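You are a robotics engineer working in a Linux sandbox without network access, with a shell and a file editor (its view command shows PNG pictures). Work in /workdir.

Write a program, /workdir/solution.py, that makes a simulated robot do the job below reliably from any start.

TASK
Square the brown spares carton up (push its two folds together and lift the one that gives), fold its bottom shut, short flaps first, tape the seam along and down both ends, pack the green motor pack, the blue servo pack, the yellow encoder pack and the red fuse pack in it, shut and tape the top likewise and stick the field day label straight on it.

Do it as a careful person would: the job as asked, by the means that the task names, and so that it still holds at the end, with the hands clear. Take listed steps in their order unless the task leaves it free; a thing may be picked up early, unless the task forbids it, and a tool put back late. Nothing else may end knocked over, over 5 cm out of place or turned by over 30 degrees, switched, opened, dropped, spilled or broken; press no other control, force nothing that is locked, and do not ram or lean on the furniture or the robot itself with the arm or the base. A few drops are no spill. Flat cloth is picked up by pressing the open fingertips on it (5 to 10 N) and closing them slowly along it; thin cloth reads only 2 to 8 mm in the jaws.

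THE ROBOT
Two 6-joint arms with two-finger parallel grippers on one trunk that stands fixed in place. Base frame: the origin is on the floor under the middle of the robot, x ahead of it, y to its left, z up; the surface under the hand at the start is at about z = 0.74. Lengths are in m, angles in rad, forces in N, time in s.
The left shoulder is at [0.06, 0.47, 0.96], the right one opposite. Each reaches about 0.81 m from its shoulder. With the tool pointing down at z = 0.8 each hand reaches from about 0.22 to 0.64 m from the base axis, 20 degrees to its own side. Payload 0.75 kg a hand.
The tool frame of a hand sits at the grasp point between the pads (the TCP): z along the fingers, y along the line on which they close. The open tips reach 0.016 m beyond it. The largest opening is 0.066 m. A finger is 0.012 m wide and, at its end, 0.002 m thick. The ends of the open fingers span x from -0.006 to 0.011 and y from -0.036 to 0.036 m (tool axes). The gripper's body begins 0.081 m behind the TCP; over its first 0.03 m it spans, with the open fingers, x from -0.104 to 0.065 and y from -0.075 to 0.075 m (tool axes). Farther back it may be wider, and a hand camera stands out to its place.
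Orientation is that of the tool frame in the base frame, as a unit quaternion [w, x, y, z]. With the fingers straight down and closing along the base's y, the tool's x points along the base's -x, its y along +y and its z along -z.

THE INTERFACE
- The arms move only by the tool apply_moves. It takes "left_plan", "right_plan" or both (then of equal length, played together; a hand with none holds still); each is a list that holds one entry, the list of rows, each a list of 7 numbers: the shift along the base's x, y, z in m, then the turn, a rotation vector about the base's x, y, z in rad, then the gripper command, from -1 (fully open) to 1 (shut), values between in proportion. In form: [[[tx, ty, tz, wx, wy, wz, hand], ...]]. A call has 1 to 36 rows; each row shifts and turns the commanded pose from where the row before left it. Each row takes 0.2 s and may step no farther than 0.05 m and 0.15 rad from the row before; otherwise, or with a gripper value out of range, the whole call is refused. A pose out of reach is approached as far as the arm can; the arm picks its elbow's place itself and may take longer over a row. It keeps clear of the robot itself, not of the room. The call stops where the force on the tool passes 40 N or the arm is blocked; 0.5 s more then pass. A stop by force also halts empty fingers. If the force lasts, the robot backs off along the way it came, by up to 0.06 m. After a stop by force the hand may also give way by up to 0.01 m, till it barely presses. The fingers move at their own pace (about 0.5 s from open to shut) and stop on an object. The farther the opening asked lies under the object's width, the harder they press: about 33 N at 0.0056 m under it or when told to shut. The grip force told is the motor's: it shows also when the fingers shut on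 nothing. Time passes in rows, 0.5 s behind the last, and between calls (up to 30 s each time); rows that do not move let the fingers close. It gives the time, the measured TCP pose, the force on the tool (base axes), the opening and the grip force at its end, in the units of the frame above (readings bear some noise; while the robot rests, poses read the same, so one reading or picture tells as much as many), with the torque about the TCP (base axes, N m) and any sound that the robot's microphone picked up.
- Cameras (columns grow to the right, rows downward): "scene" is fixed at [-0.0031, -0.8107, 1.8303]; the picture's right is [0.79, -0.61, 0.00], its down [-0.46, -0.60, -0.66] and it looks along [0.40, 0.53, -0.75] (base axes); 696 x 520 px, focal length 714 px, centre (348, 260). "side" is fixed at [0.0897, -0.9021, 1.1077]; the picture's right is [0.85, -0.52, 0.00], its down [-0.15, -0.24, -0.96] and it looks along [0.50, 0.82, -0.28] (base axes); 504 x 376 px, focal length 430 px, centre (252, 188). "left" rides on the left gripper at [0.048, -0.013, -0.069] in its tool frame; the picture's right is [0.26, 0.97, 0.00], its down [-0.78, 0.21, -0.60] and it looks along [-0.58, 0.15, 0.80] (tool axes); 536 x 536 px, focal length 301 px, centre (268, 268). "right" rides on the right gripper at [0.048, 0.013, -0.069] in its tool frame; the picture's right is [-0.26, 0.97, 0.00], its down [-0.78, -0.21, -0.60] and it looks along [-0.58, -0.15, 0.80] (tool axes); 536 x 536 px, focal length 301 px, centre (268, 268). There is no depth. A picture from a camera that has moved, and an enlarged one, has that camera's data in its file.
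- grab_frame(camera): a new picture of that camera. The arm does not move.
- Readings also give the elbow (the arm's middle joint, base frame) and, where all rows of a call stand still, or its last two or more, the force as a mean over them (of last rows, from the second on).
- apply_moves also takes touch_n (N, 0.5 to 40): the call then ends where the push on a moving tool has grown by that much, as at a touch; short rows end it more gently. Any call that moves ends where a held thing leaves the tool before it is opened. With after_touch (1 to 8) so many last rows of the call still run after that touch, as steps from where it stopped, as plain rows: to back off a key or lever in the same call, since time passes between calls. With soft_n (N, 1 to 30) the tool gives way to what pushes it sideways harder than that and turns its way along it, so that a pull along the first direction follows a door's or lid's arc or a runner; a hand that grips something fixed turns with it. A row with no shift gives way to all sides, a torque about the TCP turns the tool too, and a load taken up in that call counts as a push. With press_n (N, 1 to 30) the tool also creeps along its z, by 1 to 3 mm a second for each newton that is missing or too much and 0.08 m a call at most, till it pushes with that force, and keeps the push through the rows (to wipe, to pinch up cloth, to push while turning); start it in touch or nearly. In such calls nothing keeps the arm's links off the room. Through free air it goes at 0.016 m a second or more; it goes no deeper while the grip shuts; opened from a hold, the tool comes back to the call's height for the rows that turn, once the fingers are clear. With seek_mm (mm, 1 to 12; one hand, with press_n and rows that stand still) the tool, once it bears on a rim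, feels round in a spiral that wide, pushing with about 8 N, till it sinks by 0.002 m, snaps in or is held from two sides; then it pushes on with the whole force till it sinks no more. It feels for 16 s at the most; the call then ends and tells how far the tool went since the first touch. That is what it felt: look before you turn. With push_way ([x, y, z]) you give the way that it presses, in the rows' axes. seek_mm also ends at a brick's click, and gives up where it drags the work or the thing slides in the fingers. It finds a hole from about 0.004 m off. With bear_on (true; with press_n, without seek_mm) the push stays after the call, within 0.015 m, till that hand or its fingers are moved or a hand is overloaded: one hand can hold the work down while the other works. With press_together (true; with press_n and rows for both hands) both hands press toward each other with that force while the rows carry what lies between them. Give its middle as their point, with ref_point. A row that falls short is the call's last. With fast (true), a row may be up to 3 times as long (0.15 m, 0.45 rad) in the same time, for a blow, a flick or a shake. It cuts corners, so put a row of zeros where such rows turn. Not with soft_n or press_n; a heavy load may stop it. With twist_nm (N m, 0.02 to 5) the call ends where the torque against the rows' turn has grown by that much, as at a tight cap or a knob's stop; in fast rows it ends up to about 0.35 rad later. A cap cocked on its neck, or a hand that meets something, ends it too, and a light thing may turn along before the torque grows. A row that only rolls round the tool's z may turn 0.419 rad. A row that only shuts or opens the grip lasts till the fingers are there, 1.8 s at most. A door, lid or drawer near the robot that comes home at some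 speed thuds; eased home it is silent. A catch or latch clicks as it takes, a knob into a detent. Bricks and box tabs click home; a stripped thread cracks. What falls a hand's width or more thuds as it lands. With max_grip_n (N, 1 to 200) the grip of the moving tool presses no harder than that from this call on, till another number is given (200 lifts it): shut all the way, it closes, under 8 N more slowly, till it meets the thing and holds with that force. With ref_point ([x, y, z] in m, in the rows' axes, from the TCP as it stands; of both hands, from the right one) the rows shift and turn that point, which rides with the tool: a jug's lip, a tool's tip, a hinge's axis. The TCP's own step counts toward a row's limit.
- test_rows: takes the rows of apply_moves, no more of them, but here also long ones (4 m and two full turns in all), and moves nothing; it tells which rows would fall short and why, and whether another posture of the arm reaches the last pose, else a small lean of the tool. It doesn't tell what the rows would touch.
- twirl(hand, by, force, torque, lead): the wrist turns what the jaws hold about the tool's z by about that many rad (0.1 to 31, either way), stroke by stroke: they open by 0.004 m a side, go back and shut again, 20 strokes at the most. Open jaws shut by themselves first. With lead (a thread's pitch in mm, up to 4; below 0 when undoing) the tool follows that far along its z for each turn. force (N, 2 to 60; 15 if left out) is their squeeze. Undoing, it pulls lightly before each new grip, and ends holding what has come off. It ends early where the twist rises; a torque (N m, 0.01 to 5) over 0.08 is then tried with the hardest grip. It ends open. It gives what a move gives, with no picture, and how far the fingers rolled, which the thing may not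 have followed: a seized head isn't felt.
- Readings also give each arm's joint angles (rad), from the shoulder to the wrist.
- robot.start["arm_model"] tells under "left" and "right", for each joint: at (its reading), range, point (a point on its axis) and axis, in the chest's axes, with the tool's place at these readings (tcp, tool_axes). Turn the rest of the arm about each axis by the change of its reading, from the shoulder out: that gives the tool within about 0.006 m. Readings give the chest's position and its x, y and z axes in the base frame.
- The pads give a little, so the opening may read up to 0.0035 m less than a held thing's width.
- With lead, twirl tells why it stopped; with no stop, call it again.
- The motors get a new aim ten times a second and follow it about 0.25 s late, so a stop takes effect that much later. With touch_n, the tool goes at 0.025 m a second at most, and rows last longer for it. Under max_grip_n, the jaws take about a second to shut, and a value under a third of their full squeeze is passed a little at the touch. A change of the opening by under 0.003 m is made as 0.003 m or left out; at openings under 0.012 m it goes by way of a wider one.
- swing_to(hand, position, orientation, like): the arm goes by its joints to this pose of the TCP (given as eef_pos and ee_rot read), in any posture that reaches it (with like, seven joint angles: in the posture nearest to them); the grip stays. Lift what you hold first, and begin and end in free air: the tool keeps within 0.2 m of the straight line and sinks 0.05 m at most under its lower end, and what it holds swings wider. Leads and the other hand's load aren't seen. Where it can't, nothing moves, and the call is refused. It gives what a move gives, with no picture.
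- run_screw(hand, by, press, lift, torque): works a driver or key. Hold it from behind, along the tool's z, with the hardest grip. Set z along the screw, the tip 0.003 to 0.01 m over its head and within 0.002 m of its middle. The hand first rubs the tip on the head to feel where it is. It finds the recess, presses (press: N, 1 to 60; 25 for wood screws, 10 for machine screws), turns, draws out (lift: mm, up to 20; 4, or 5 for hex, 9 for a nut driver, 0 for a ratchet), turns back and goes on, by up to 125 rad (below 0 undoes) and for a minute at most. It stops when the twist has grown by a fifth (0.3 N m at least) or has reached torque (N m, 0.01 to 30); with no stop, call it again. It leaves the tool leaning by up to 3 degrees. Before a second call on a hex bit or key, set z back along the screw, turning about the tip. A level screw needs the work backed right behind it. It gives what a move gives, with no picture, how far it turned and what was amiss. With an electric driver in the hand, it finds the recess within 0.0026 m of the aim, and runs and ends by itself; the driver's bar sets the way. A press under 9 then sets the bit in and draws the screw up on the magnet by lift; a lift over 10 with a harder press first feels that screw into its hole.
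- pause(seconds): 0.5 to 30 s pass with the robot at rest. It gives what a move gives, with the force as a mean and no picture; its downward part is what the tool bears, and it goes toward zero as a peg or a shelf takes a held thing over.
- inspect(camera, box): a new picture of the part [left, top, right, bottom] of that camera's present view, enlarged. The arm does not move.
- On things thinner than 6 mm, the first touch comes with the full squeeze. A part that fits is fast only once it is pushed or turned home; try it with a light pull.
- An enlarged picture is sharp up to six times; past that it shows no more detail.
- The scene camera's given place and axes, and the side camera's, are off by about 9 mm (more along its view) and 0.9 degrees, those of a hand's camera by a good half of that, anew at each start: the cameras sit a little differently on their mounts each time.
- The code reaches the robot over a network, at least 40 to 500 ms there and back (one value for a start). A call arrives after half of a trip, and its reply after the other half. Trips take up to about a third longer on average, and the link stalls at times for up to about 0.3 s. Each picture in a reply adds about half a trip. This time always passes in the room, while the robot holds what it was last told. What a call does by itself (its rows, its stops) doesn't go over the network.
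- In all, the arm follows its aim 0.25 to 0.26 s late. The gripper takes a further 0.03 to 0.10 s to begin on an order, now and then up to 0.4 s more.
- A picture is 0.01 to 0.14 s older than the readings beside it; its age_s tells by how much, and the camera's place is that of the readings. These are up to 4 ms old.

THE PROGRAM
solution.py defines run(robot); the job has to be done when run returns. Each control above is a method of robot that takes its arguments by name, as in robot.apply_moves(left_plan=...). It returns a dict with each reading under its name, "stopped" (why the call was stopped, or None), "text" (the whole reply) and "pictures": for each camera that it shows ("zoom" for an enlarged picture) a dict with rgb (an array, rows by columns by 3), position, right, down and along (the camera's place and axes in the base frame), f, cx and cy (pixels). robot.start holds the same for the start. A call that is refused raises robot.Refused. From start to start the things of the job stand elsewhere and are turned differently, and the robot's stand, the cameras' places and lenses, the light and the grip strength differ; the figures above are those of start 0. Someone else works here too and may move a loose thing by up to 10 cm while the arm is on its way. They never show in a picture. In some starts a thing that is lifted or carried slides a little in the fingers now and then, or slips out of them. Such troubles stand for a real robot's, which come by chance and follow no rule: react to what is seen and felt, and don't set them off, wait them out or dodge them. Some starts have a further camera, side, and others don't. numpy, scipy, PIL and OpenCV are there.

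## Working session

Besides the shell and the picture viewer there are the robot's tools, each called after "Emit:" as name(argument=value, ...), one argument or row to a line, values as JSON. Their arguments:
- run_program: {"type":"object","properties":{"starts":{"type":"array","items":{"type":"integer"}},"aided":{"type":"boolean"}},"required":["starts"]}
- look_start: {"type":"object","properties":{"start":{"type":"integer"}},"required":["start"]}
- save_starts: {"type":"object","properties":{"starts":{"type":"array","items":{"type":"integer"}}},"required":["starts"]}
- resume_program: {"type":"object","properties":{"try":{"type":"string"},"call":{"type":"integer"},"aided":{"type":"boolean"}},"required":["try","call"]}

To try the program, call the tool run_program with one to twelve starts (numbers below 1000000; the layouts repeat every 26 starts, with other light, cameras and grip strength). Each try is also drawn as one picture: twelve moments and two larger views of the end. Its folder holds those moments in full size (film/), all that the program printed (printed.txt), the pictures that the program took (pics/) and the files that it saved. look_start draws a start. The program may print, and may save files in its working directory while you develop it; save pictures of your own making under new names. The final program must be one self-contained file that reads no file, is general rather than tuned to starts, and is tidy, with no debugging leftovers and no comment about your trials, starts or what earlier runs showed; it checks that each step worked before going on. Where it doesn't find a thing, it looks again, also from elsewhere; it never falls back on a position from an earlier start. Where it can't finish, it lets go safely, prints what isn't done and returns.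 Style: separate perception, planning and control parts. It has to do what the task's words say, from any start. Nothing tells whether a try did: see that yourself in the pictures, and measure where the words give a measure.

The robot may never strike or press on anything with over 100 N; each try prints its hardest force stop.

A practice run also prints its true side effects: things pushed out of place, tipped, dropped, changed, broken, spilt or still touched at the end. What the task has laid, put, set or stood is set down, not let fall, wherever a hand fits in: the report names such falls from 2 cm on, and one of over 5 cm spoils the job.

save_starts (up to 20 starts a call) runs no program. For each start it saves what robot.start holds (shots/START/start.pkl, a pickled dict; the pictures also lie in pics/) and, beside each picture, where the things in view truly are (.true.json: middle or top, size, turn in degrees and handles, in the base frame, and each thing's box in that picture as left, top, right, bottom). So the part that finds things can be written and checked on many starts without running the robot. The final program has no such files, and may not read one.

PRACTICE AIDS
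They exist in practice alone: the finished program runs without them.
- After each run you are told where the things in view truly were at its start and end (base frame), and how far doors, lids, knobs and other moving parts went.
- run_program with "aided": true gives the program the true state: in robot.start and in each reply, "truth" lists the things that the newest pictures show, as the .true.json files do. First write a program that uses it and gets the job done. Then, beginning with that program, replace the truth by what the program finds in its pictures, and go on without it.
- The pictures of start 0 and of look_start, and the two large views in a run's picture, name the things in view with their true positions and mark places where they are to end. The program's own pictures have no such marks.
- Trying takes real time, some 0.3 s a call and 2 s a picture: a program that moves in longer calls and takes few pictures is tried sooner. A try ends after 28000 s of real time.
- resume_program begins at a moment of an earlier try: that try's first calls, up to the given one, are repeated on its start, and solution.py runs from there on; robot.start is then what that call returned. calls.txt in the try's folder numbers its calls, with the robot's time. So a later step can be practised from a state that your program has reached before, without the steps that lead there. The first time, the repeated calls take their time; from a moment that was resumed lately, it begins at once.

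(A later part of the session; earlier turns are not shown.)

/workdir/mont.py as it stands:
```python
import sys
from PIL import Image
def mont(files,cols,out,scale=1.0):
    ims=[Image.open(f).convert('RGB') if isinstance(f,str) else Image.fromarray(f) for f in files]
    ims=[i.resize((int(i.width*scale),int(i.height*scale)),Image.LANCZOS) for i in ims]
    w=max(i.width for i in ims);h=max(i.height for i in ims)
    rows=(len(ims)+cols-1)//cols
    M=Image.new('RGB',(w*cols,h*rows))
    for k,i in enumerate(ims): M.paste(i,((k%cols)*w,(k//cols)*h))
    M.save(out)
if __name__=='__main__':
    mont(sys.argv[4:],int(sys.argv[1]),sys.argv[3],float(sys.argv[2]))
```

View /workdir/v/a.png

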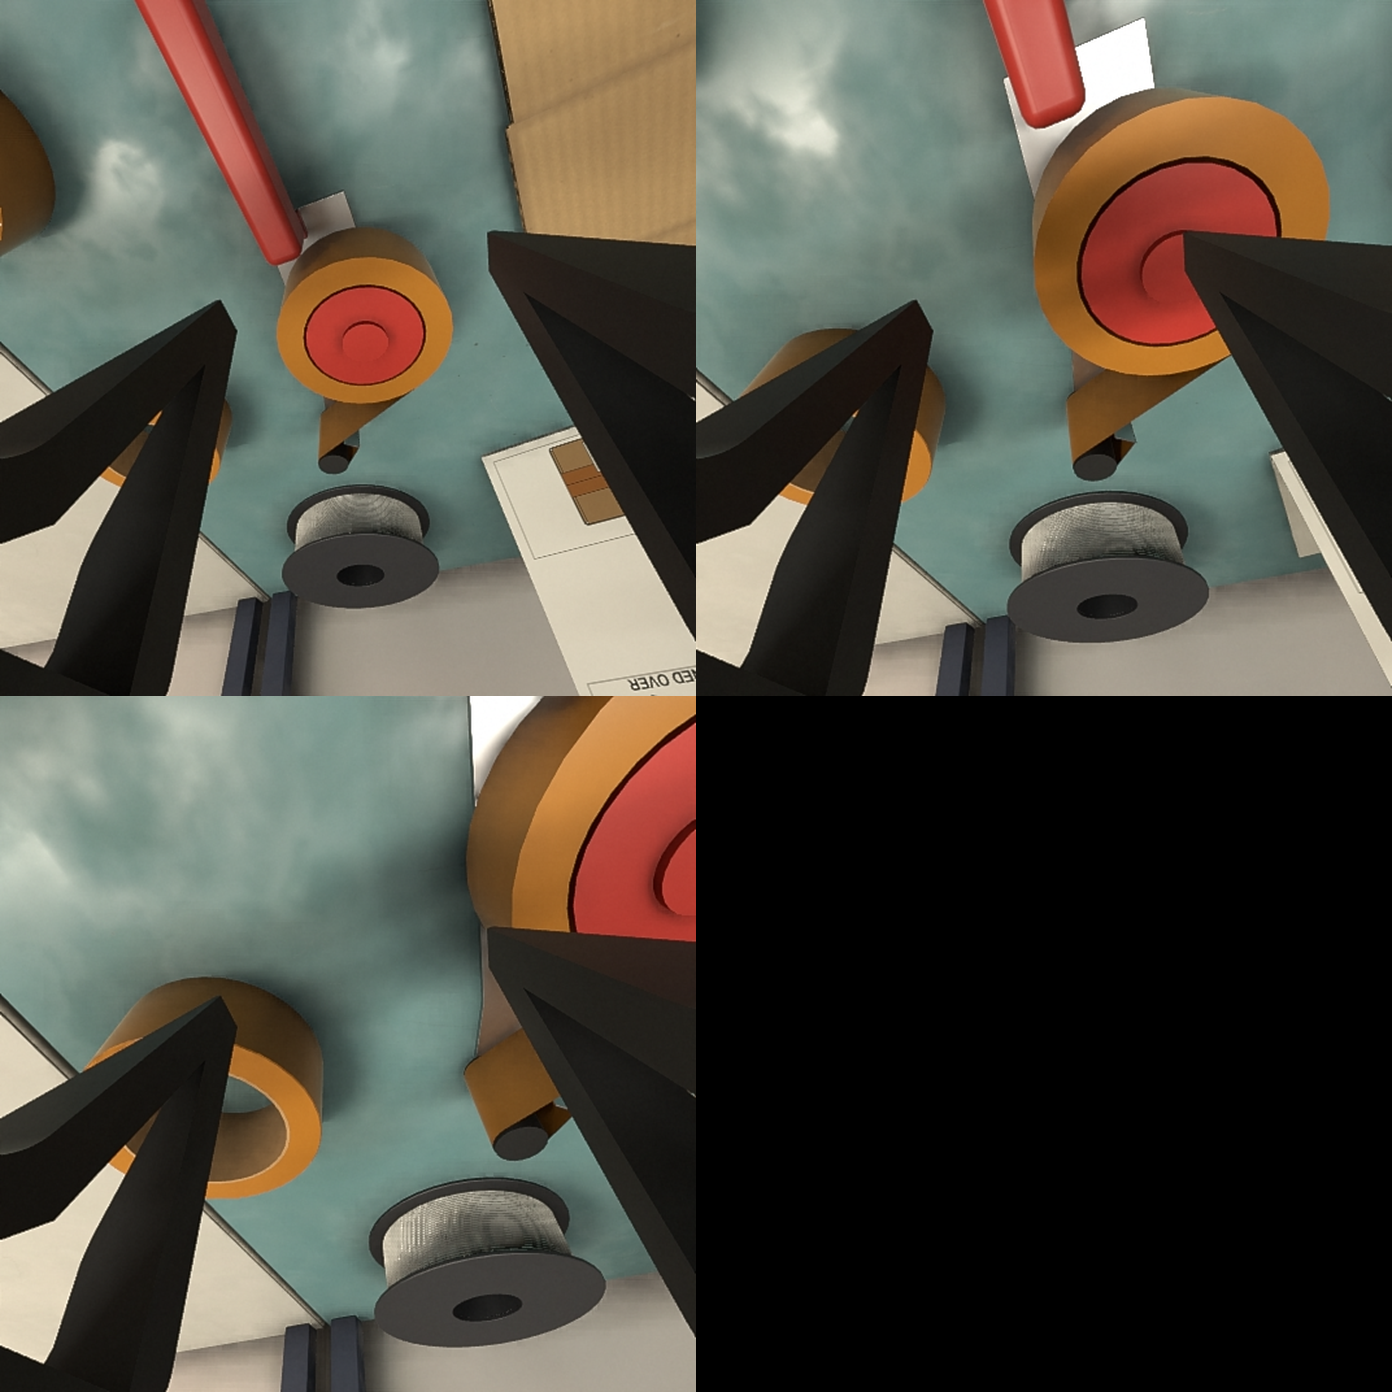

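View /workdir/runs/004_start0/film.png

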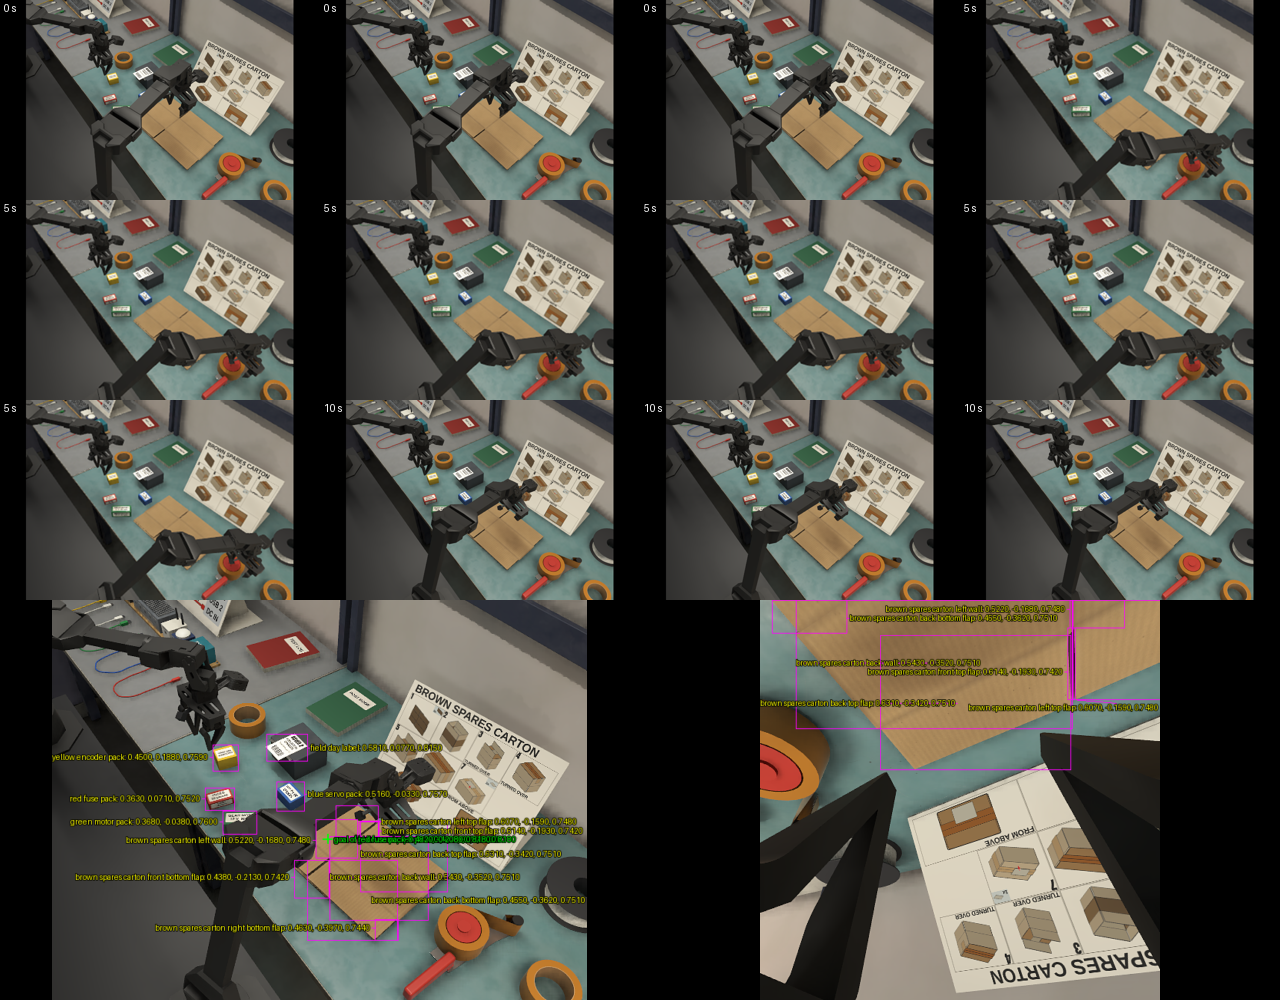

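```bash
mkdir -p /workdir/src /workdir/exp; cd /workdir; cat > src/a_geom.py <<'E'
import math

import cv2
import numpy as np
from scipy.optimize import least_squares
from scipy.spatial.transform import Rotation

# ======================================================================
# Geometry
# ======================================================================

X, Y, Z = np.eye(3)
SIDES = ("left", "right")
rad = math.radians


def vec(*values):
    return np.array(values, float)


def unit(v):
    v = np.asarray(v, float)
    return v / np.linalg.norm(v)


def norm(v):
    return float(np.linalg.norm(v))


def turn(axis, angle):
    return Rotation.from_rotvec(unit(axis) * angle).as_matrix()


def from_rotvec(w):
    return Rotation.from_rotvec(w).as_matrix()


def to_rotvec(R):
    return Rotation.from_matrix(R).as_rotvec()


def wrap(angle, period=2 * math.pi):
    return (angle + period / 2) % period - period / 2


def heading(angle):
    return vec(math.cos(angle), math.sin(angle), 0.0)


def bearing(v):
    return math.atan2(v[1], v[0])


def axes_zy(z, y):
    """The rotation with this z axis whose y axis lies nearest to y."""
    z = unit(z)
    y = unit(np.asarray(y, float) - z * np.dot(y, z))
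    return np.column_stack([np.cross(y, z), y, z])


def axes_zx(z, x):
    """The rotation with this z axis whose x axis lies nearest to x."""
    return axes_zy(z, np.cross(z, x))


class Pose:
    """A rigid frame: origin p and axes R."""

    def __init__(self, p=(0, 0, 0), R=None):
        self.p = np.array(p, float)
        self.R = np.eye(3) if R is None else np.array(R, float)

    def __mul__(self, other):
        return Pose(self.p + self.R @ other.p, self.R @ other.R)

    def __call__(self, points):
        return np.asarray(points, float) @ self.R.T + self.p

    def inv(self):
        return Pose(-self.R.T @ self.p, self.R.T)

    def shifted(self, d):
        return Pose(self.p + d, self.R)

    def turned(self, R, about=None):
        about = self.p if about is None else about
        return Pose(about + R @ (self.p - about), R @ self.R)

    def toward(self, other, s):
        w = to_rotvec(other.R @ self.R.T)
        return Pose(self.p + s * (other.p - self.p), from_rotvec(s * w) @ self.R)

    def gap(self, other):
        return norm(other.p - self.p), norm(to_rotvec(other.R @ self.R.T))

    @property
    def yaw(self):
        return bearing(self.R[:, 0])


def flat_pose(x, y, z, yaw):
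    return Pose((x, y, z), turn(Z, yaw))


class ArmModel:
    """Kinematics of one arm, from the joint axes that the robot reports."""

    def __init__(self, model, chest):
        used = [i for i, a in enumerate(model["axis"]) if norm(a) > 0.5]
        self.used = used
        self.at = np.array(model["at"])[used]
        self.limits = np.array(model["range"])[used]
        self.points = np.array(model["point"])[used] + chest
        self.axes = np.array([unit(model["axis"][i]) for i in used])
        axes = np.array(model["tool_axes"]).T
        self.tool = Pose(np.array(model["tcp"]) + chest, axes_zy(axes[:, 2], axes[:, 1]))
        self.shoulder = self.points[1]
        self.upper = norm(self.points[2] - self.points[1])
        self.fore = norm(self.points[4] - self.points[2])
        self.hand = norm(self.tool.p - self.points[4])
        self.zero = self.chain(np.zeros(6))
        rise = self.zero[1][2] - self.shoulder
        self.crook = math.atan2(rise[0], rise[2])

    def chain(self, q):
        """The tool's pose, a point on each joint's axis, and the axes."""
        move, points, axes = Pose(), [], []
        for point, axis, change in zip(self.points, self.axes, q - self.at):
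            points.append(move(point))
            axes.append(move.R @ axis)
            R = from_rotvec(axis * change)
            move = move * Pose(point - R @ point, R)
        return move * self.tool, np.array(points), np.array(axes)

    def solve(self, pose):
        """Both wrist postures that reach the pose with the elbow up; limits are not applied."""
        d = pose.p - self.hand * pose.R[:, 2] - self.shoulder
        reach = norm(d)
        if not 0.1 < reach < self.upper + self.fore - 1e-4:
            return []
        lift = math.acos((self.upper ** 2 + reach ** 2 - self.fore ** 2) / (2 * self.upper * reach))
        drop = math.acos((self.fore ** 2 + reach ** 2 - self.upper ** 2) / (2 * self.fore * reach))
        slope, swing = math.asin(d[2] / reach), bearing(d)
        q2 = math.pi / 2 - self.crook - slope - lift
        q3 = math.pi / 2 - (slope - drop) - q2
        tool0, _, axes0 = self.zero
        rest = (turn(Z, swing) @ turn(Y, q2 + q3)).T @ pose.R @ tool0.R.T
        bend = math.acos(min(1.0, max(-1.0, rest[2, 2])))
        first, last = math.atan2(rest[1, 2], rest[0, 2]), math.atan2(rest[2, 1], -rest[2, 0])
        s1, s4, s6 = np.sign(axes0[[0, 3, 5], 2])
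        return [vec(s1 * swing, q2, q3, s4 * wrap(first + flip), sign * bend, s6 * wrap(last + flip))
                for flip, sign in ((0.0, 1), (math.pi, -1))]

    def room(self, q):
        """How far (rad) the nearest joint is from its limit."""
        return float(min((q - self.limits[:, 0]).min(), (self.limits[:, 1] - q).min()))

    def follow(self, poses, q):
        """Joint angles along a run of near poses, starting from q; None where one is out of reach."""
        track = []
        for pose in poses:
            options = [q + wrap(s - q) for s in self.solve(pose)]
            if not options:
                return None
            q = min(options, key=lambda s: np.abs(s - q).max())
            track.append(q)
        return np.array(track)
E
cat > t_ik.py <<'E'
import pickle,sys
exec(open('src/a_geom.py').read())
d=pickle.load(open('shots/0/start.pkl','rb'))
for h in SIDES:
    m=ArmModel(d['arm_model'][h],np.array(d['chest position']))
    print(m.upper,m.fore,m.hand,m.crook,m.zero[0].p,m.zero[0].R.round(3),m.zero[2].round(3))
    rng=np.random.default_rng(0)
    for i in range(4):
        q=rng.uniform(-1,1,6);q[2]+=1.5;q[1]=abs(q[1])*.6
        print(q.round(3),[s.round(3) for s in m.solve(m.chain(q)[0])])
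E
python3 t_ik.py; python3 -c "import matplotlib" ; python3 -m pip list 2>/dev/null | head -40
```

```text
0.3058608507148308 0.29998934981095576 0.1998328551565032 0.19597941579156036 [0.1193705  0.47004211 1.75982806] [[ 1.     0.001 -0.001]
 [-0.001  1.    -0.   ]
 [ 0.001  0.     1.   ]] [[ 0.  0. -1.]
 [ 0.  1.  0.]
 [ 0.  1. -0.]
 [-0.  0. -1.]
 [ 0.  1. -0.]
 [-0.  0. -1.]]
[ 0.274  0.276  0.582 -0.967  0.627  0.826] [array([ 0.274,  0.276,  0.582, -0.967,  0.627,  0.825]), array([ 0.274,  0.276,  0.582,  2.174, -0.627, -2.316])]
[ 0.213  0.275  1.587  0.87   0.632 -0.995] [array([ 0.213,  0.275,  1.588,  0.871,  0.631, -0.995]), array([ 0.213,  0.275,  1.588, -2.271, -0.631,  2.146])]
[ 0.715  0.56   1.959 -0.649  0.726  0.083] [array([ 0.715,  0.56 ,  1.959, -0.649,  0.726,  0.083]), array([ 0.715,  0.56 ,  1.959,  2.493, -0.726, -3.059])]
[-0.401  0.093  0.557 -0.751  0.341  0.294] [array([-0.4  ,  0.093,  0.557, -0.752,  0.341,  0.295]), array([-0.4  ,  0.093,  0.557,  2.389, -0.341, -2.847])]
0.30589346184578703 0.29994127758613026 0.19972265770312592 0.19606489232351526 [ 0.11953005 -0.46989449  1.7596967 ] [[ 1.    -0.001 -0.001]
 [ 0.001  1.     0.   ]
 [ 0.001 -0.     1.   ]] [[ 0.  0.  1.]
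 [ 0.  1.  0.]
 [ 0.  1.  0.]
 [ 0. -0.  1.]
 [ 0.  1. -0.]
 [ 0.  0.  1.]]
[ 0.274  0.276  0.582 -0.967  0.627  0.826] [array([ 0.274,  0.276,  0.583, -0.968,  0.626,  0.826]), array([ 0.274,  0.276,  0.583,  2.174, -0.626, -2.315])]
[ 0.213  0.275  1.587  0.87   0.632 -0.995] [array([ 0.213,  0.275,  1.588,  0.871,  0.631, -0.995]), array([ 0.213,  0.275,  1.588, -2.271, -0.631,  2.146])]
[ 0.715  0.56   1.959 -0.649  0.726  0.083] [array([ 0.715,  0.559,  1.96 , -0.649,  0.726,  0.083]), array([ 0.715,  0.559,  1.96 ,  2.493, -0.726, -3.059])]
[-0.401  0.093  0.557 -0.751  0.341  0.294] [array([-0.401,  0.092,  0.558, -0.752,  0.341,  0.295]), array([-0.401,  0.092,  0.558,  2.389, -0.341, -2.846])]Traceback (most recent call last):
  File "<string>", line 1, in <module>
    import matplotlib
ModuleNotFoundError: No module named 'matplotlib'
```

```bash
cd /workdir; cat > src/c_rig.py <<'E'


# ======================================================================
# Control: moving the arms
# ======================================================================

MAX_GAP = 0.066
ROW_TIME = 0.2


class Trouble(Exception):
    """A step could not be done or did not pass its check."""


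class Rig:
    """The robot's interface, with the commanded poses kept track of."""

    def __init__(self, robot):
        self.robot = robot
        self.reading = robot.start
        chest = np.array(robot.start["chest position"], float)
        self.model = {s: ArmModel(robot.start["arm_model"][s], chest) for s in SIDES}
        self.aim = {s: self.read(s) for s in SIDES}
        self.jaws = {s: -1.0 for s in SIDES}

    def read(self, side):
        w, x, y, z = self.reading[side + "_ee_rot"]
        return Pose(self.reading[side + "_eef_pos"], Rotation.from_quat([x, y, z, w]).as_matrix())

    def joints(self, side):
        return np.array(self.reading[side + "_joint angles"], float)[self.model[side].used]

    def force(self, side):
        return np.array(self.reading[side + "_ft_force"], float)

    def gap(self, side):
        return float(self.reading[side + "_finger_gap"])

    def note(self, reply):
        if "left_eef_pos" in reply:
            self.reading = reply
        return reply

    def play(self, tracks, **options):
        """Send each hand's poses, one a row. Returns why the robot stopped, or None."""
        count = len(next(iter(tracks.values())))
        for first in range(0, count, 36):
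            plans = {}
            for side, poses in tracks.items():
                rows, last = [], self.aim[side]
                for pose in poses[first:first + 36]:
                    step = list(pose.p - last.p) + list(to_rotvec(pose.R @ last.R.T))
                    rows.append([float(v) for v in step] + [self.jaws[side]])
                    last = pose
                plans[side + "_plan"] = [rows]
                self.aim[side] = last
            reply = self.note(self.robot.apply_moves(**plans, **options))
            if reply["stopped"]:
                for side in tracks:
                    self.aim[side] = self.read(side)
                return reply["stopped"]
        return None

    def sample(self, paths, speed, spin):
        """Rows through each hand's waypoints; the hands reach their n-th waypoints together."""
        paths = {s: [self.aim[s]] + (p if isinstance(p, list) else [p]) for s, p in paths.items()}
        legs = max(len(p) for p in paths.values()) - 1
        paths = {s: p + [p[-1]] * (legs + 1 - len(p)) for s, p in paths.items()}
        cost = [max(max(d / speed, a / spin) for d, a in (p[i].gap(p[i + 1]) for p in paths.values())) / ROW_TIME
                for i in range(legs)]
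        tracks = {s: [] for s in paths}
        for i in range(legs):
            rows = max(1, math.ceil(cost[i] - 1e-6))
            for s, p in paths.items():
                tracks[s] += [p[i].toward(p[i + 1], k / rows) for k in range(1, rows + 1)]
        return tracks

    def go(self, paths, speed=0.15, spin=0.7, **options):
        return self.play(self.sample(paths, speed, spin), **options)

    def set_jaws(self, gaps, **options):
        for side, gap in gaps.items():
            self.jaws[side] = float(np.clip(1 - 2 * gap / MAX_GAP, -1, 1))
        return self.play({s: [self.aim[s]] for s in gaps}, **options)
E
cat > src/y_dev.py <<'E'


# ---------------------------------------------------------------- development helpers
import pickle, json
np.set_printoptions(precision=4, suppress=True, linewidth=170)


class Tap:
    """Wraps the robot; logs every call and keeps the newest truth."""
    def __init__(self, robot):
        self._r = robot; self.start = robot.start; self.Refused = robot.Refused
        self.truth = {}; self.n = 0; self.last = robot.start; self.log = open('log.txt', 'w'); self.recs = []
        self._take(robot.start)
    def _take(self, r):
        self.fresh = set()
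        for t in r.get('truth') or []:
            k = t['name'].replace('brown spares ', ''); self.truth[k] = t; self.fresh.add(k)
        if 'left_eef_pos' in r: self.last = r
    def __getattr__(self, name):
        f = getattr(self._r, name)
        def call(**k):
            r = f(**k); self.n += 1; self._take(r)
            o = {a: b for a, b in k.items() if not a.endswith('_plan')}
            n = [(a[0], len(b[0])) for a, b in k.items() if a.endswith('_plan')]
            s = '%d %s %s %s t=%s stop=%s' % (self.n, name, n, o, self.last.get('time_s'), r.get('stopped'))
            if 'left_eef_pos' in r:
                for h in SIDES:
                    s += ' | %s p%s f%s m%s g%s/%s' % (h[0], r[h + '_eef_pos'], r[h + '_ft_force'], r[h + '_moment'], r[h + '_finger_gap'], r[h + '_finger_force'])
                extra = [l for l in r['text'].split('\n') if not l.startswith(('left', 'right', 'time_s', 'chest', 'truth'))]
                if extra: s += ' || ' + '; '.join(extra)[:300]
            self.log.write(s + '\n'); self.log.flush()
            pics = {c: {a: (b.tolist() if hasattr(b, 'tolist') else b) for a, b in p.items() if a != 'rgb'} for c, p in (r.get('pictures') or {}).items()}
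            with open('recs.jsonl', 'a') as fo:
                fo.write(json.dumps({'n': self.n, 'call': name, 'opts': str(o), 'pics': pics, 'truth': r.get('truth'),
                                     'read': {a: b for a, b in self.last.items() if a.startswith(('left_', 'right_', 'time_s'))}}) + '\n')
            return r
        return call


def show(rig, tag='', sides=SIDES):
    s = tag
    for h in sides:
        m = rig.read(h); a = rig.aim[h]
        s += ' |%s p%s e%s r%s f%s g%.1f' % (h[0], m.p.round(3), ((m.p - a.p) * 1000).round(0), np.degrees(to_rotvec(m.R @ a.R.T)).round(0), rig.force(h).round(0), rig.gap(h) * 1000)
    print(s)


def cstate(tap, tag=''):
    T = tap.truth; s = tag
    if 'carton' in T and 'carton' in tap.fresh:
        c = T['carton']; s += ' body %s y%s t%s' % (c['centre'], c['yaw'], c['tilt'])
    if 'carton inside' in T: s += ' in %s y%s' % (T['carton inside']['top'], T['carton inside']['yaw'])
    for k in sorted(T):
        if 'now' in T[k] and k in tap.fresh:
            s += ' %s=%d' % (''.join(w[0] for w in k.split()[1:3]), T[k]['now'])
    print(s)


def snap(tap, name, cam='scene', centre=None, size=0.5):
    """Saves a picture, enlarged about a point if one is given."""
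    if centre is None:
        p = tap.grab_frame(camera=cam)['pictures'][cam]
    else:
        c = tap.cams[cam]; d = np.array(centre) - c['position']; z = d @ c['along']
        u, v = c['cx'] + c['f'] * (d @ c['right']) / z, c['cy'] + c['f'] * (d @ c['down']) / z
        W, H = 2 * c['cx'], 2 * c['cy']; w = min(W, c['f'] * size / z) / 2; h = w * H / W
        u = min(max(u, w), W - w); v = min(max(v, h), H - h)
        p = tap.inspect(camera=cam, box=[int(u - w), int(v - h), int(u + w), int(v + h)])['pictures']['zoom']
    im = np.ascontiguousarray(p['rgb'][..., ::-1]); im = (255 * (im / 255.) ** 0.75).astype(np.uint8)
    cv2.putText(im, name, (5, 20), 0, 0.7, (0, 255, 255), 2)
    tap.k = getattr(tap, 'k', 0) + 1
    cv2.imwrite('s_%03d_%s.png' % (tap.k, name), im)
    return p


def begin(robot, start=None):
    tap = Tap(robot); rig = Rig(tap)
    P = robot.start.get('pictures') or {}
    if start is not None: P = pickle.load(open('/workdir/shots/%d/start.pkl' % (start), 'rb'))['pictures']
    tap.cams = P
    if 'arm_model' in robot.start:
        for h in SIDES:
            if robot.start[h + '_finger_force'] > 3 or robot.start[h + '_finger_gap'] < 0.003: rig.jaws[h] = 1.0
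            else: rig.jaws[h] = float(np.clip(1 - 2 * robot.start[h + '_finger_gap'] / MAX_GAP, -1, 1))
    return tap, rig
E
cat > mk.sh <<'E'
#!/bin/bash
# mk.sh exp/file.py : dev build
cd /workdir; cat src/[a-x]_*.py src/y_dev.py $1 > solution.py; python3 -m py_compile solution.py
E
chmod +x mk.sh
cat > sm.sh <<'E'
#!/bin/bash
# sm.sh cols scale [glob] : montage of the newest run's snapshots
cd /workdir; D=${4:-$(ls -d runs/* | sort -V | tail -1)}; python3 mont.py $1 $2 v/a.png $(eval ls $D/s_${3:-*}.png); echo $D
E
chmod +x sm.sh
cat > exp/e1.py <<'E'
def run(robot):
    tap,rig=begin(robot)
    DOWN=axes_zy(-Z,Y)
    # look at the right gripper with the left camera and the fixed ones
    rig.go({'left':Pose((0.42,0.12,1.0),axes_zx(vec(0,-1,0.35),Z)@np.eye(3)) ,'right':Pose((0.42,-0.15,0.93),DOWN)})
    show(rig)
    snap(tap,'side_open','left'); snap(tap,'sc','side',(0.42,-0.15,1.02),0.4)
    rig.go({'right':Pose((0.42,-0.15,0.93),turn(Z,rad(90))@DOWN)})
    snap(tap,'front_open','left'); snap(tap,'sc','side',(0.42,-0.15,1.02),0.4)
    rig.set_jaws({'right':0})
    snap(tap,'front_shut','left'); snap(tap,'sc','side',(0.42,-0.15,1.02),0.4)
    rig.go({'right':Pose((0.42,-0.15,0.93),turn(Z,rad(-10))@DOWN)})
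    snap(tap,'side_shut','left'); snap(tap,'sc','side',(0.42,-0.15,1.02),0.4)
    rig.set_jaws({'right':0.066})
    # the gun from above
    for i,(p,z) in enumerate([((0.55,-0.62,0.90),(-0.3,0,-1)),((0.62,-0.60,0.87),(-0.2,0,-1)),((0.42,-0.62,0.92),(-0.3,0,-1))]):
        rig.go({'right':Pose(p,axes_zy(z,Y))}); show(rig,'',['right'])
        snap(tap,'gun','right')
        print(tap.truth.get('red tape gun'))
E
./mk.sh exp/e1.py
```

```text
(no output)
```

Emit:
run_program(
  starts=[25],
  aided=true,
)

```text
start 25: the program crashed; ended at 5 s after 2 calls; force stops 0; side effects: none; picture: runs/005_start25/film.png
truly, at the start (base frame, m): green motor pack middle [0.439, 0.077, 0.76], turned -136.0 degrees; brown spares carton inside top [0.475, -0.175, 0.818], turned -90.0 degrees; blue servo pack middle [0.533, 0.196, 0.757], turned -100.0 degrees; yellow encoder pack middle [0.448, 0.231, 0.759], turned -25.0 degrees; red fuse pack middle [0.541, 0.092, 0.752], turned -51.0 degrees; field day label middle [0.625, 0.07, 0.815], turned -90.0 degrees; brown spares carton left bottom flap middle [0.435, -0.14, 0.748], turned to 0.0 degrees (shut 90.0, open 0.0); brown spares carton front bottom flap middle [0.431, -0.175, 0.742], turned to 0.0 degrees (shut 90.0, open 0.0); brown spares carton left wall middle [0.52, -0.14, 0.748], turned to 2.0 degrees (shut 90.0, open 0.0); brown spares carton back bottom flap middle [0.431, -0.325, 0.751], turned to 0.0 degrees (shut 90.0, open 0.0); brown spares carton right bottom flap middle [0.435, -0.36, 0.744], turned to -0.0 degrees (shut 90.0, open 0.0); brown spares carton back wall middle [0.52, -0.325, 0.751], turned to 178.0 degrees (shut 90.0, open 0.0); brown spares carton left top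 flap middle [0.605, -0.14, 0.748], turned to 0.0 degrees (shut 90.0, open 0.0); brown spares carton front top flap middle [0.609, -0.175, 0.742], turned to 0.0 degrees (shut 90.0, open 0.0); brown spares carton right wall middle [0.52, -0.36, 0.744], turned to 2.0 degrees (shut 90.0, open 0.0)
truly, at the end (base frame, m): brown spares carton middle [0.52, -0.175, 0.742], turned -90.0 degrees; green motor pack middle [0.439, 0.077, 0.76], turned -136.0 degrees; brown spares carton inside top [0.475, -0.175, 0.818], turned -90.0 degrees; blue servo pack middle [0.533, 0.196, 0.757], turned -100.0 degrees; yellow encoder pack middle [0.448, 0.231, 0.759], turned -25.0 degrees; red fuse pack middle [0.541, 0.092, 0.752], turned -51.0 degrees; field day label middle [0.625, 0.07, 0.815], turned -90.0 degrees; brown spares carton left bottom flap middle [0.435, -0.14, 0.748], turned to 0.0 degrees (shut 90.0, open 0.0); brown spares carton front bottom flap middle [0.431, -0.175, 0.742], turned to 0.0 degrees (shut 90.0, open 0.0); brown spares carton left wall middle [0.52, -0.14, 0.748], turned to 2.0 degrees (shut 90.0, open 0.0); brown spares carton back bottom flap middle [0.431, -0.325, 0.751], turned to 0.0 degrees (shut 90.0, open 0.0); brown spares carton left top flap middle [0.605, -0.14, 0.748], turned to 0.0 degrees (shut 90.0, open 0.0); brown spares carton front top flap middle [0.609, -0.175, 0.742], turned to 0.0 degrees (shut 90.0, open 0.0); brown spares carton back wall middle [0.52, -0.325, 0.751], turned to 178.0 degrees (shut 90.0, open 0.0); brown spares carton right bottom flap middle [0.435, -0.36, 0.744], turned to -0.0 degrees (shut 90.0, open 0.0); brown spares carton right wall middle [0.52, -0.36, 0.744], turned to 2.0 degrees (shut 90.0,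 open 0.0)
truly, parts that move: brown spares carton left bottom flap turns from 90 (shut) to 0 (open) degrees: 0 at the start, 0 to 0 on the way, 0 at the end; brown spares carton front bottom flap turns from 90 (shut) to 0 (open) degrees: 0 at the start, 0 to 0 on the way, 0 at the end; brown spares carton left wall turns from 90 (shut) to 0 (open) degrees: 2 at the start, 2 to 2 on the way, 2 at the end; brown spares carton back bottom flap turns from 90 (shut) to 0 (open) degrees: 0 at the start, 0 to 0 on the way, 0 at the end; brown spares carton right bottom flap turns from 90 (shut) to 0 (open) degrees: -0 at the start, -0 to -0 on the way, -0 at the end; brown spares carton back wall turns from 90 (shut) to 0 (open) degrees: 178 at the start, 178 to 178 on the way, 178 at the end; brown spares carton left top flap turns from 90 (shut) to 0 (open) degrees: 0 at the start, 0 to 0 on the way, 0 at the end; brown spares carton front top flap turns from 90 (shut) to 0 (open) degrees: 0 at the start, 0 to 0 on the way, 0 at the end
 |l p[0.419 0.12  1.006] e[-1. -0.  6.] r[ 1.  0. -1.] f[1. 1. 2.] g65.9 |r p[ 0.418 -0.152  0.931] e[-2. -2.  1.] r[-0.  0.  0.] f[-1. -1.  1.] g65.9
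Traceback (most recent call last):
  File "solution.py", line 343, in run
    snap(tap,'side_open','left'); snap(tap,'sc','side',(0.42,-0.15,1.02),0.4)
    ~~~~^^^^^^^^^^^^^^^^^^^^^^^^
  File "solution.py", line 322, in snap
    tap.k = getattr(tap, 'k', 0) + 1
            ~~~~~~~~~~~~~~~~~~~~~^~~
TypeError: unsupported operand type(s) for +: 'function' and 'int'
```

```bash
cd /workdir; sed -i "s/tap.k = getattr(tap, 'k', 0) + 1/tap.k += 1/; s/self.truth = {}; self.n = 0;/self.truth = {}; self.n = 0; self.k = 0;/" src/y_dev.py
cat >> exp/e1.py <<'E'
    # ---- squaring
    rig.set_jaws({'right':0.066})
    tipL=vec(0.0025,0,0.016)
    RL=axes_zx(vec(0,-1,-1),vec(0,1,-1)*-1)   # tool x up
    RL=axes_zx(vec(0,-1,-1),vec(0,1,-1))
    RR=axes_zy(vec(0,1,-1),vec(0,1,1))
    tipR=vec(0.0025,-0.033,0.016)
    print(RL,RR)
    def at(R,tip,p): return Pose(np.array(p)-R@tip,R)
    rig.go({'left':at(RL,tipL,(0.52,-0.04,0.85)),'right':at(RR,tipR,(0.52,-0.46,0.85))}); show(rig)
    rig.go({'left':at(RL,tipL,(0.52,-0.045,0.77)),'right':at(RR,tipR,(0.52,-0.455,0.77))}); show(rig)
    snap(tap,'pre','scene')
    print(rig.go({'left':at(RL,tipL,(0.52,-0.045,0.72))},speed=0.02,touch_n=4)); show(rig); print(rig.read('left')(tipL))
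    print(rig.go({'right':at(RR,tipR,(0.52,-0.455,0.72))},speed=0.02,touch_n=4)); show(rig); print(rig.read('right')(tipR))
    snap(tap,'down','side',(0.52,-0.3,0.78),0.5);snap(tap,'down','left');snap(tap,'down','right')
    print(tap.n)
E
./mk.sh exp/e1.py
```

```text
(no output)
```

Emit:
run_program(
  starts=[25],
  aided=true,
)

```text
start 25: the program ran to its end; ended at 34 s after 28 calls; force stops 0; side effects: sp label is still touched; picture: runs/006_start25/film.png
truly, at the start (base frame, m): green motor pack middle [0.439, 0.077, 0.76], turned -136.0 degrees; brown spares carton inside top [0.475, -0.175, 0.818], turned -90.0 degrees; blue servo pack middle [0.533, 0.196, 0.757], turned -100.0 degrees; yellow encoder pack middle [0.448, 0.231, 0.759], turned -25.0 degrees; red fuse pack middle [0.541, 0.092, 0.752], turned -51.0 degrees; field day label middle [0.625, 0.07, 0.815], turned -90.0 degrees; brown spares carton left bottom flap middle [0.435, -0.14, 0.748], turned to 0.0 degrees (shut 90.0, open 0.0); brown spares carton front bottom flap middle [0.431, -0.175, 0.742], turned to 0.0 degrees (shut 90.0, open 0.0); brown spares carton left wall middle [0.52, -0.14, 0.748], turned to 2.0 degrees (shut 90.0, open 0.0); brown spares carton back bottom flap middle [0.431, -0.325, 0.751], turned to 0.0 degrees (shut 90.0, open 0.0); brown spares carton right bottom flap middle [0.435, -0.36, 0.744], turned to -0.0 degrees (shut 90.0, open 0.0); brown spares carton back wall middle [0.52, -0.325, 0.751], turned to 178.0 degrees (shut 90.0, open 0.0); brown spares carton left top flap middle [0.605, -0.14, 0.748], turned to 0.0 degrees (shut 90.0, open 0.0); brown spares carton front top flap middle [0.609, -0.175, 0.742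], turned to 0.0 degrees (shut 90.0, open 0.0); brown spares carton right wall middle [0.52, -0.36, 0.744], turned to 2.0 degrees (shut 90.0, open 0.0)
truly, at the end (base frame, m): brown spares carton middle [0.52, -0.175, 0.742], turned -90.0 degrees; green motor pack middle [0.439, 0.077, 0.76], turned -136.0 degrees; brown spares carton inside top [0.475, -0.175, 0.818], turned -90.0 degrees; blue servo pack middle [0.533, 0.196, 0.757], turned -100.0 degrees; yellow encoder pack middle [0.448, 0.231, 0.759], turned -25.0 degrees; red fuse pack middle [0.541, 0.092, 0.752], turned -51.0 degrees; field day label middle [0.625, 0.07, 0.815], turned -90.0 degrees; brown spares carton right wall middle [0.52, -0.36, 0.744], turned to 2.0 degrees (shut 90.0, open 0.0); brown spares carton left wall middle [0.52, -0.14, 0.748], turned to 2.0 degrees (shut 90.0, open 0.0); brown spares carton right bottom flap middle [0.435, -0.36, 0.744], turned to -0.0 degrees (shut 90.0, open 0.0); red tape gun middle [0.544, -0.566, 0.769], turned 10.0 degrees; brown spares carton back wall middle [0.52, -0.325, 0.751], turned to 178.0 degrees (shut 90.0, open 0.0); brown spares carton left top flap middle [0.605, -0.14, 0.748], turned to 0.0 degrees (shut 90.0, open 0.0); brown spares carton left bottom flap middle [0.435, -0.14, 0.748], turned to 0.0 degrees (shut 90.0, open 0.0); brown spares carton back bottom flap middle [0.431, -0.325, 0.751], turned to 0.0 degrees (shut 90.0, open 0.0); brown spares carton right top flap middle [0.605, -0.36, 0.744], turned to -0.0 degrees (shut 90.0, open 0.0)
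truly, parts that move: brown spares carton left bottom flap turns from 90 (shut) to 0 (open) degrees: 0 at the start, 0 to 0 on the way, 0 at the end; brown spares carton front bottom flap turns from 90 (shut) to 0 (open) degrees: 0 at the start, 0 to 0 on the way, 0 at the end; brown spares carton left wall turns from 90 (shut) to 0 (open) degrees: 2 at the start, 2 to 2 on the way, 2 at the end; brown spares carton back bottom flap turns from 90 (shut) to 0 (open) degrees: 0 at the start, 0 to 0 on the way, 0 at the end; brown spares carton right bottom flap turns from 90 (shut) to 0 (open) degrees: -0 at the start, -0 to -0 on the way, -0 at the end; brown spares carton back wall turns from 90 (shut) to 0 (open) degrees: 178 at the start, 178 to 178 on the way, 178 at the end; brown spares carton left top flap turns from 90 (shut) to 0 (open) degrees: 0 at the start, 0 to 0 on the way, 0 at the end; brown spares carton front top flap turns from 90 (shut) to 0 (open) degrees: 0 at the start, 0 to 0 on the way, 0 at the end
 |l p[0.419 0.12  1.006] e[-1. -0.  6.] r[ 1.  0. -1.] f[1. 1. 2.] g65.9 |r p[ 0.418 -0.152  0.931] e[-2. -2.  1.] r[-0.  0.  0.] f[-1. -1.  1.] g65.9
 |r p[ 0.546 -0.618  0.899] e[-4.  2. -1.] r[ 1.  0. -1.] f[-6.  2. -1.] g65.9
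{'name': 'red tape gun', 'centre': [0.544, -0.566, 0.769], 'size': [0.307, 0.125, 0.058], 'yaw': 10.0, 'tilt': 0, 'foot_top_z': [0.74, 0.798], 'handles': [[0.455, -0.599, 0.769]]}
 |r p[ 0.588 -0.606  0.872] e[-31.  -6.   2.] r[ 1.  3. -0.] f[ 4. -0. -0.] g65.9
{'name': 'red tape gun', 'centre': [0.544, -0.566, 0.769], 'size': [0.307, 0.125, 0.058], 'yaw': 10.0, 'tilt': 0, 'foot_top_z': [0.74, 0.798], 'handles': [[0.455, -0.599, 0.769]]}
 |r p[ 0.391 -0.625  0.927] e[-29.  -5.   7.] r[ 1.  3. -0.] f[ 5. -1.  0.] g65.9
{'name': 'red tape gun', 'centre': [0.544, -0.566, 0.769], 'size': [0.307, 0.125, 0.058], 'yaw': 10.0, 'tilt': 0, 'foot_top_z': [0.74, 0.798], 'handles': [[0.455, -0.599, 0.769]]}
[[ 0.      1.      0.    ]
 [ 0.7071  0.     -0.7071]
 [-0.7071  0.     -0.7071]] [[-1.      0.      0.    ]
 [ 0.      0.7071  0.7071]
 [ 0.      0.7071 -0.7071]]
 |l p[ 0.515 -0.025  0.842] e[ -5.   5. -21.] r[1. 2. 0.] f[ 8. -6. -3.] g65.9 |r p[ 0.493 -0.455  0.9  ] e[-29.  -7.  15.] r[1. 2. 1.] f[-1.  0.  0.] g65.9
 |l p[ 0.516 -0.031  0.78 ] e[-4.  4. -3.] r[ 0.  0. -0.] f[-5.  4.  3.] g65.9 |r p[ 0.492 -0.45   0.822] e[-30.  -8.  17.] r[1. 1. 1.] f[0. 0. 2.] g65.9
stopped in row 5 (left hand): the force on the tool changed by as much as was asked; the commanded pose now lies on the row's line, as far along as the tool got
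 |l p[ 0.515 -0.036  0.773] e[0. 0. 0.] r[0. 0. 0.] f[ 1. -3.  1.] g65.9 |r p[ 0.492 -0.45   0.821] e[-30.  -7.  17.] r[1. 1. 1.] f[-0.  0.  0.] g65.9
[ 0.515  -0.0456  0.7597]
None
 |l p[ 0.514 -0.036  0.772] e[-1.  0. -0.] r[-0.  0. -0.] f[ 6. -5. -0.] g65.9 |r p[ 0.49  -0.45   0.775] e[-33.  -7.  20.] r[1. 2. 1.] f[-4. -0.  3.] g65.9
[ 0.4863 -0.4611  0.7403]
28
```

```bash
cd /workdir; ./sm.sh 4 0.8
```

```text
runs/006_start25
```

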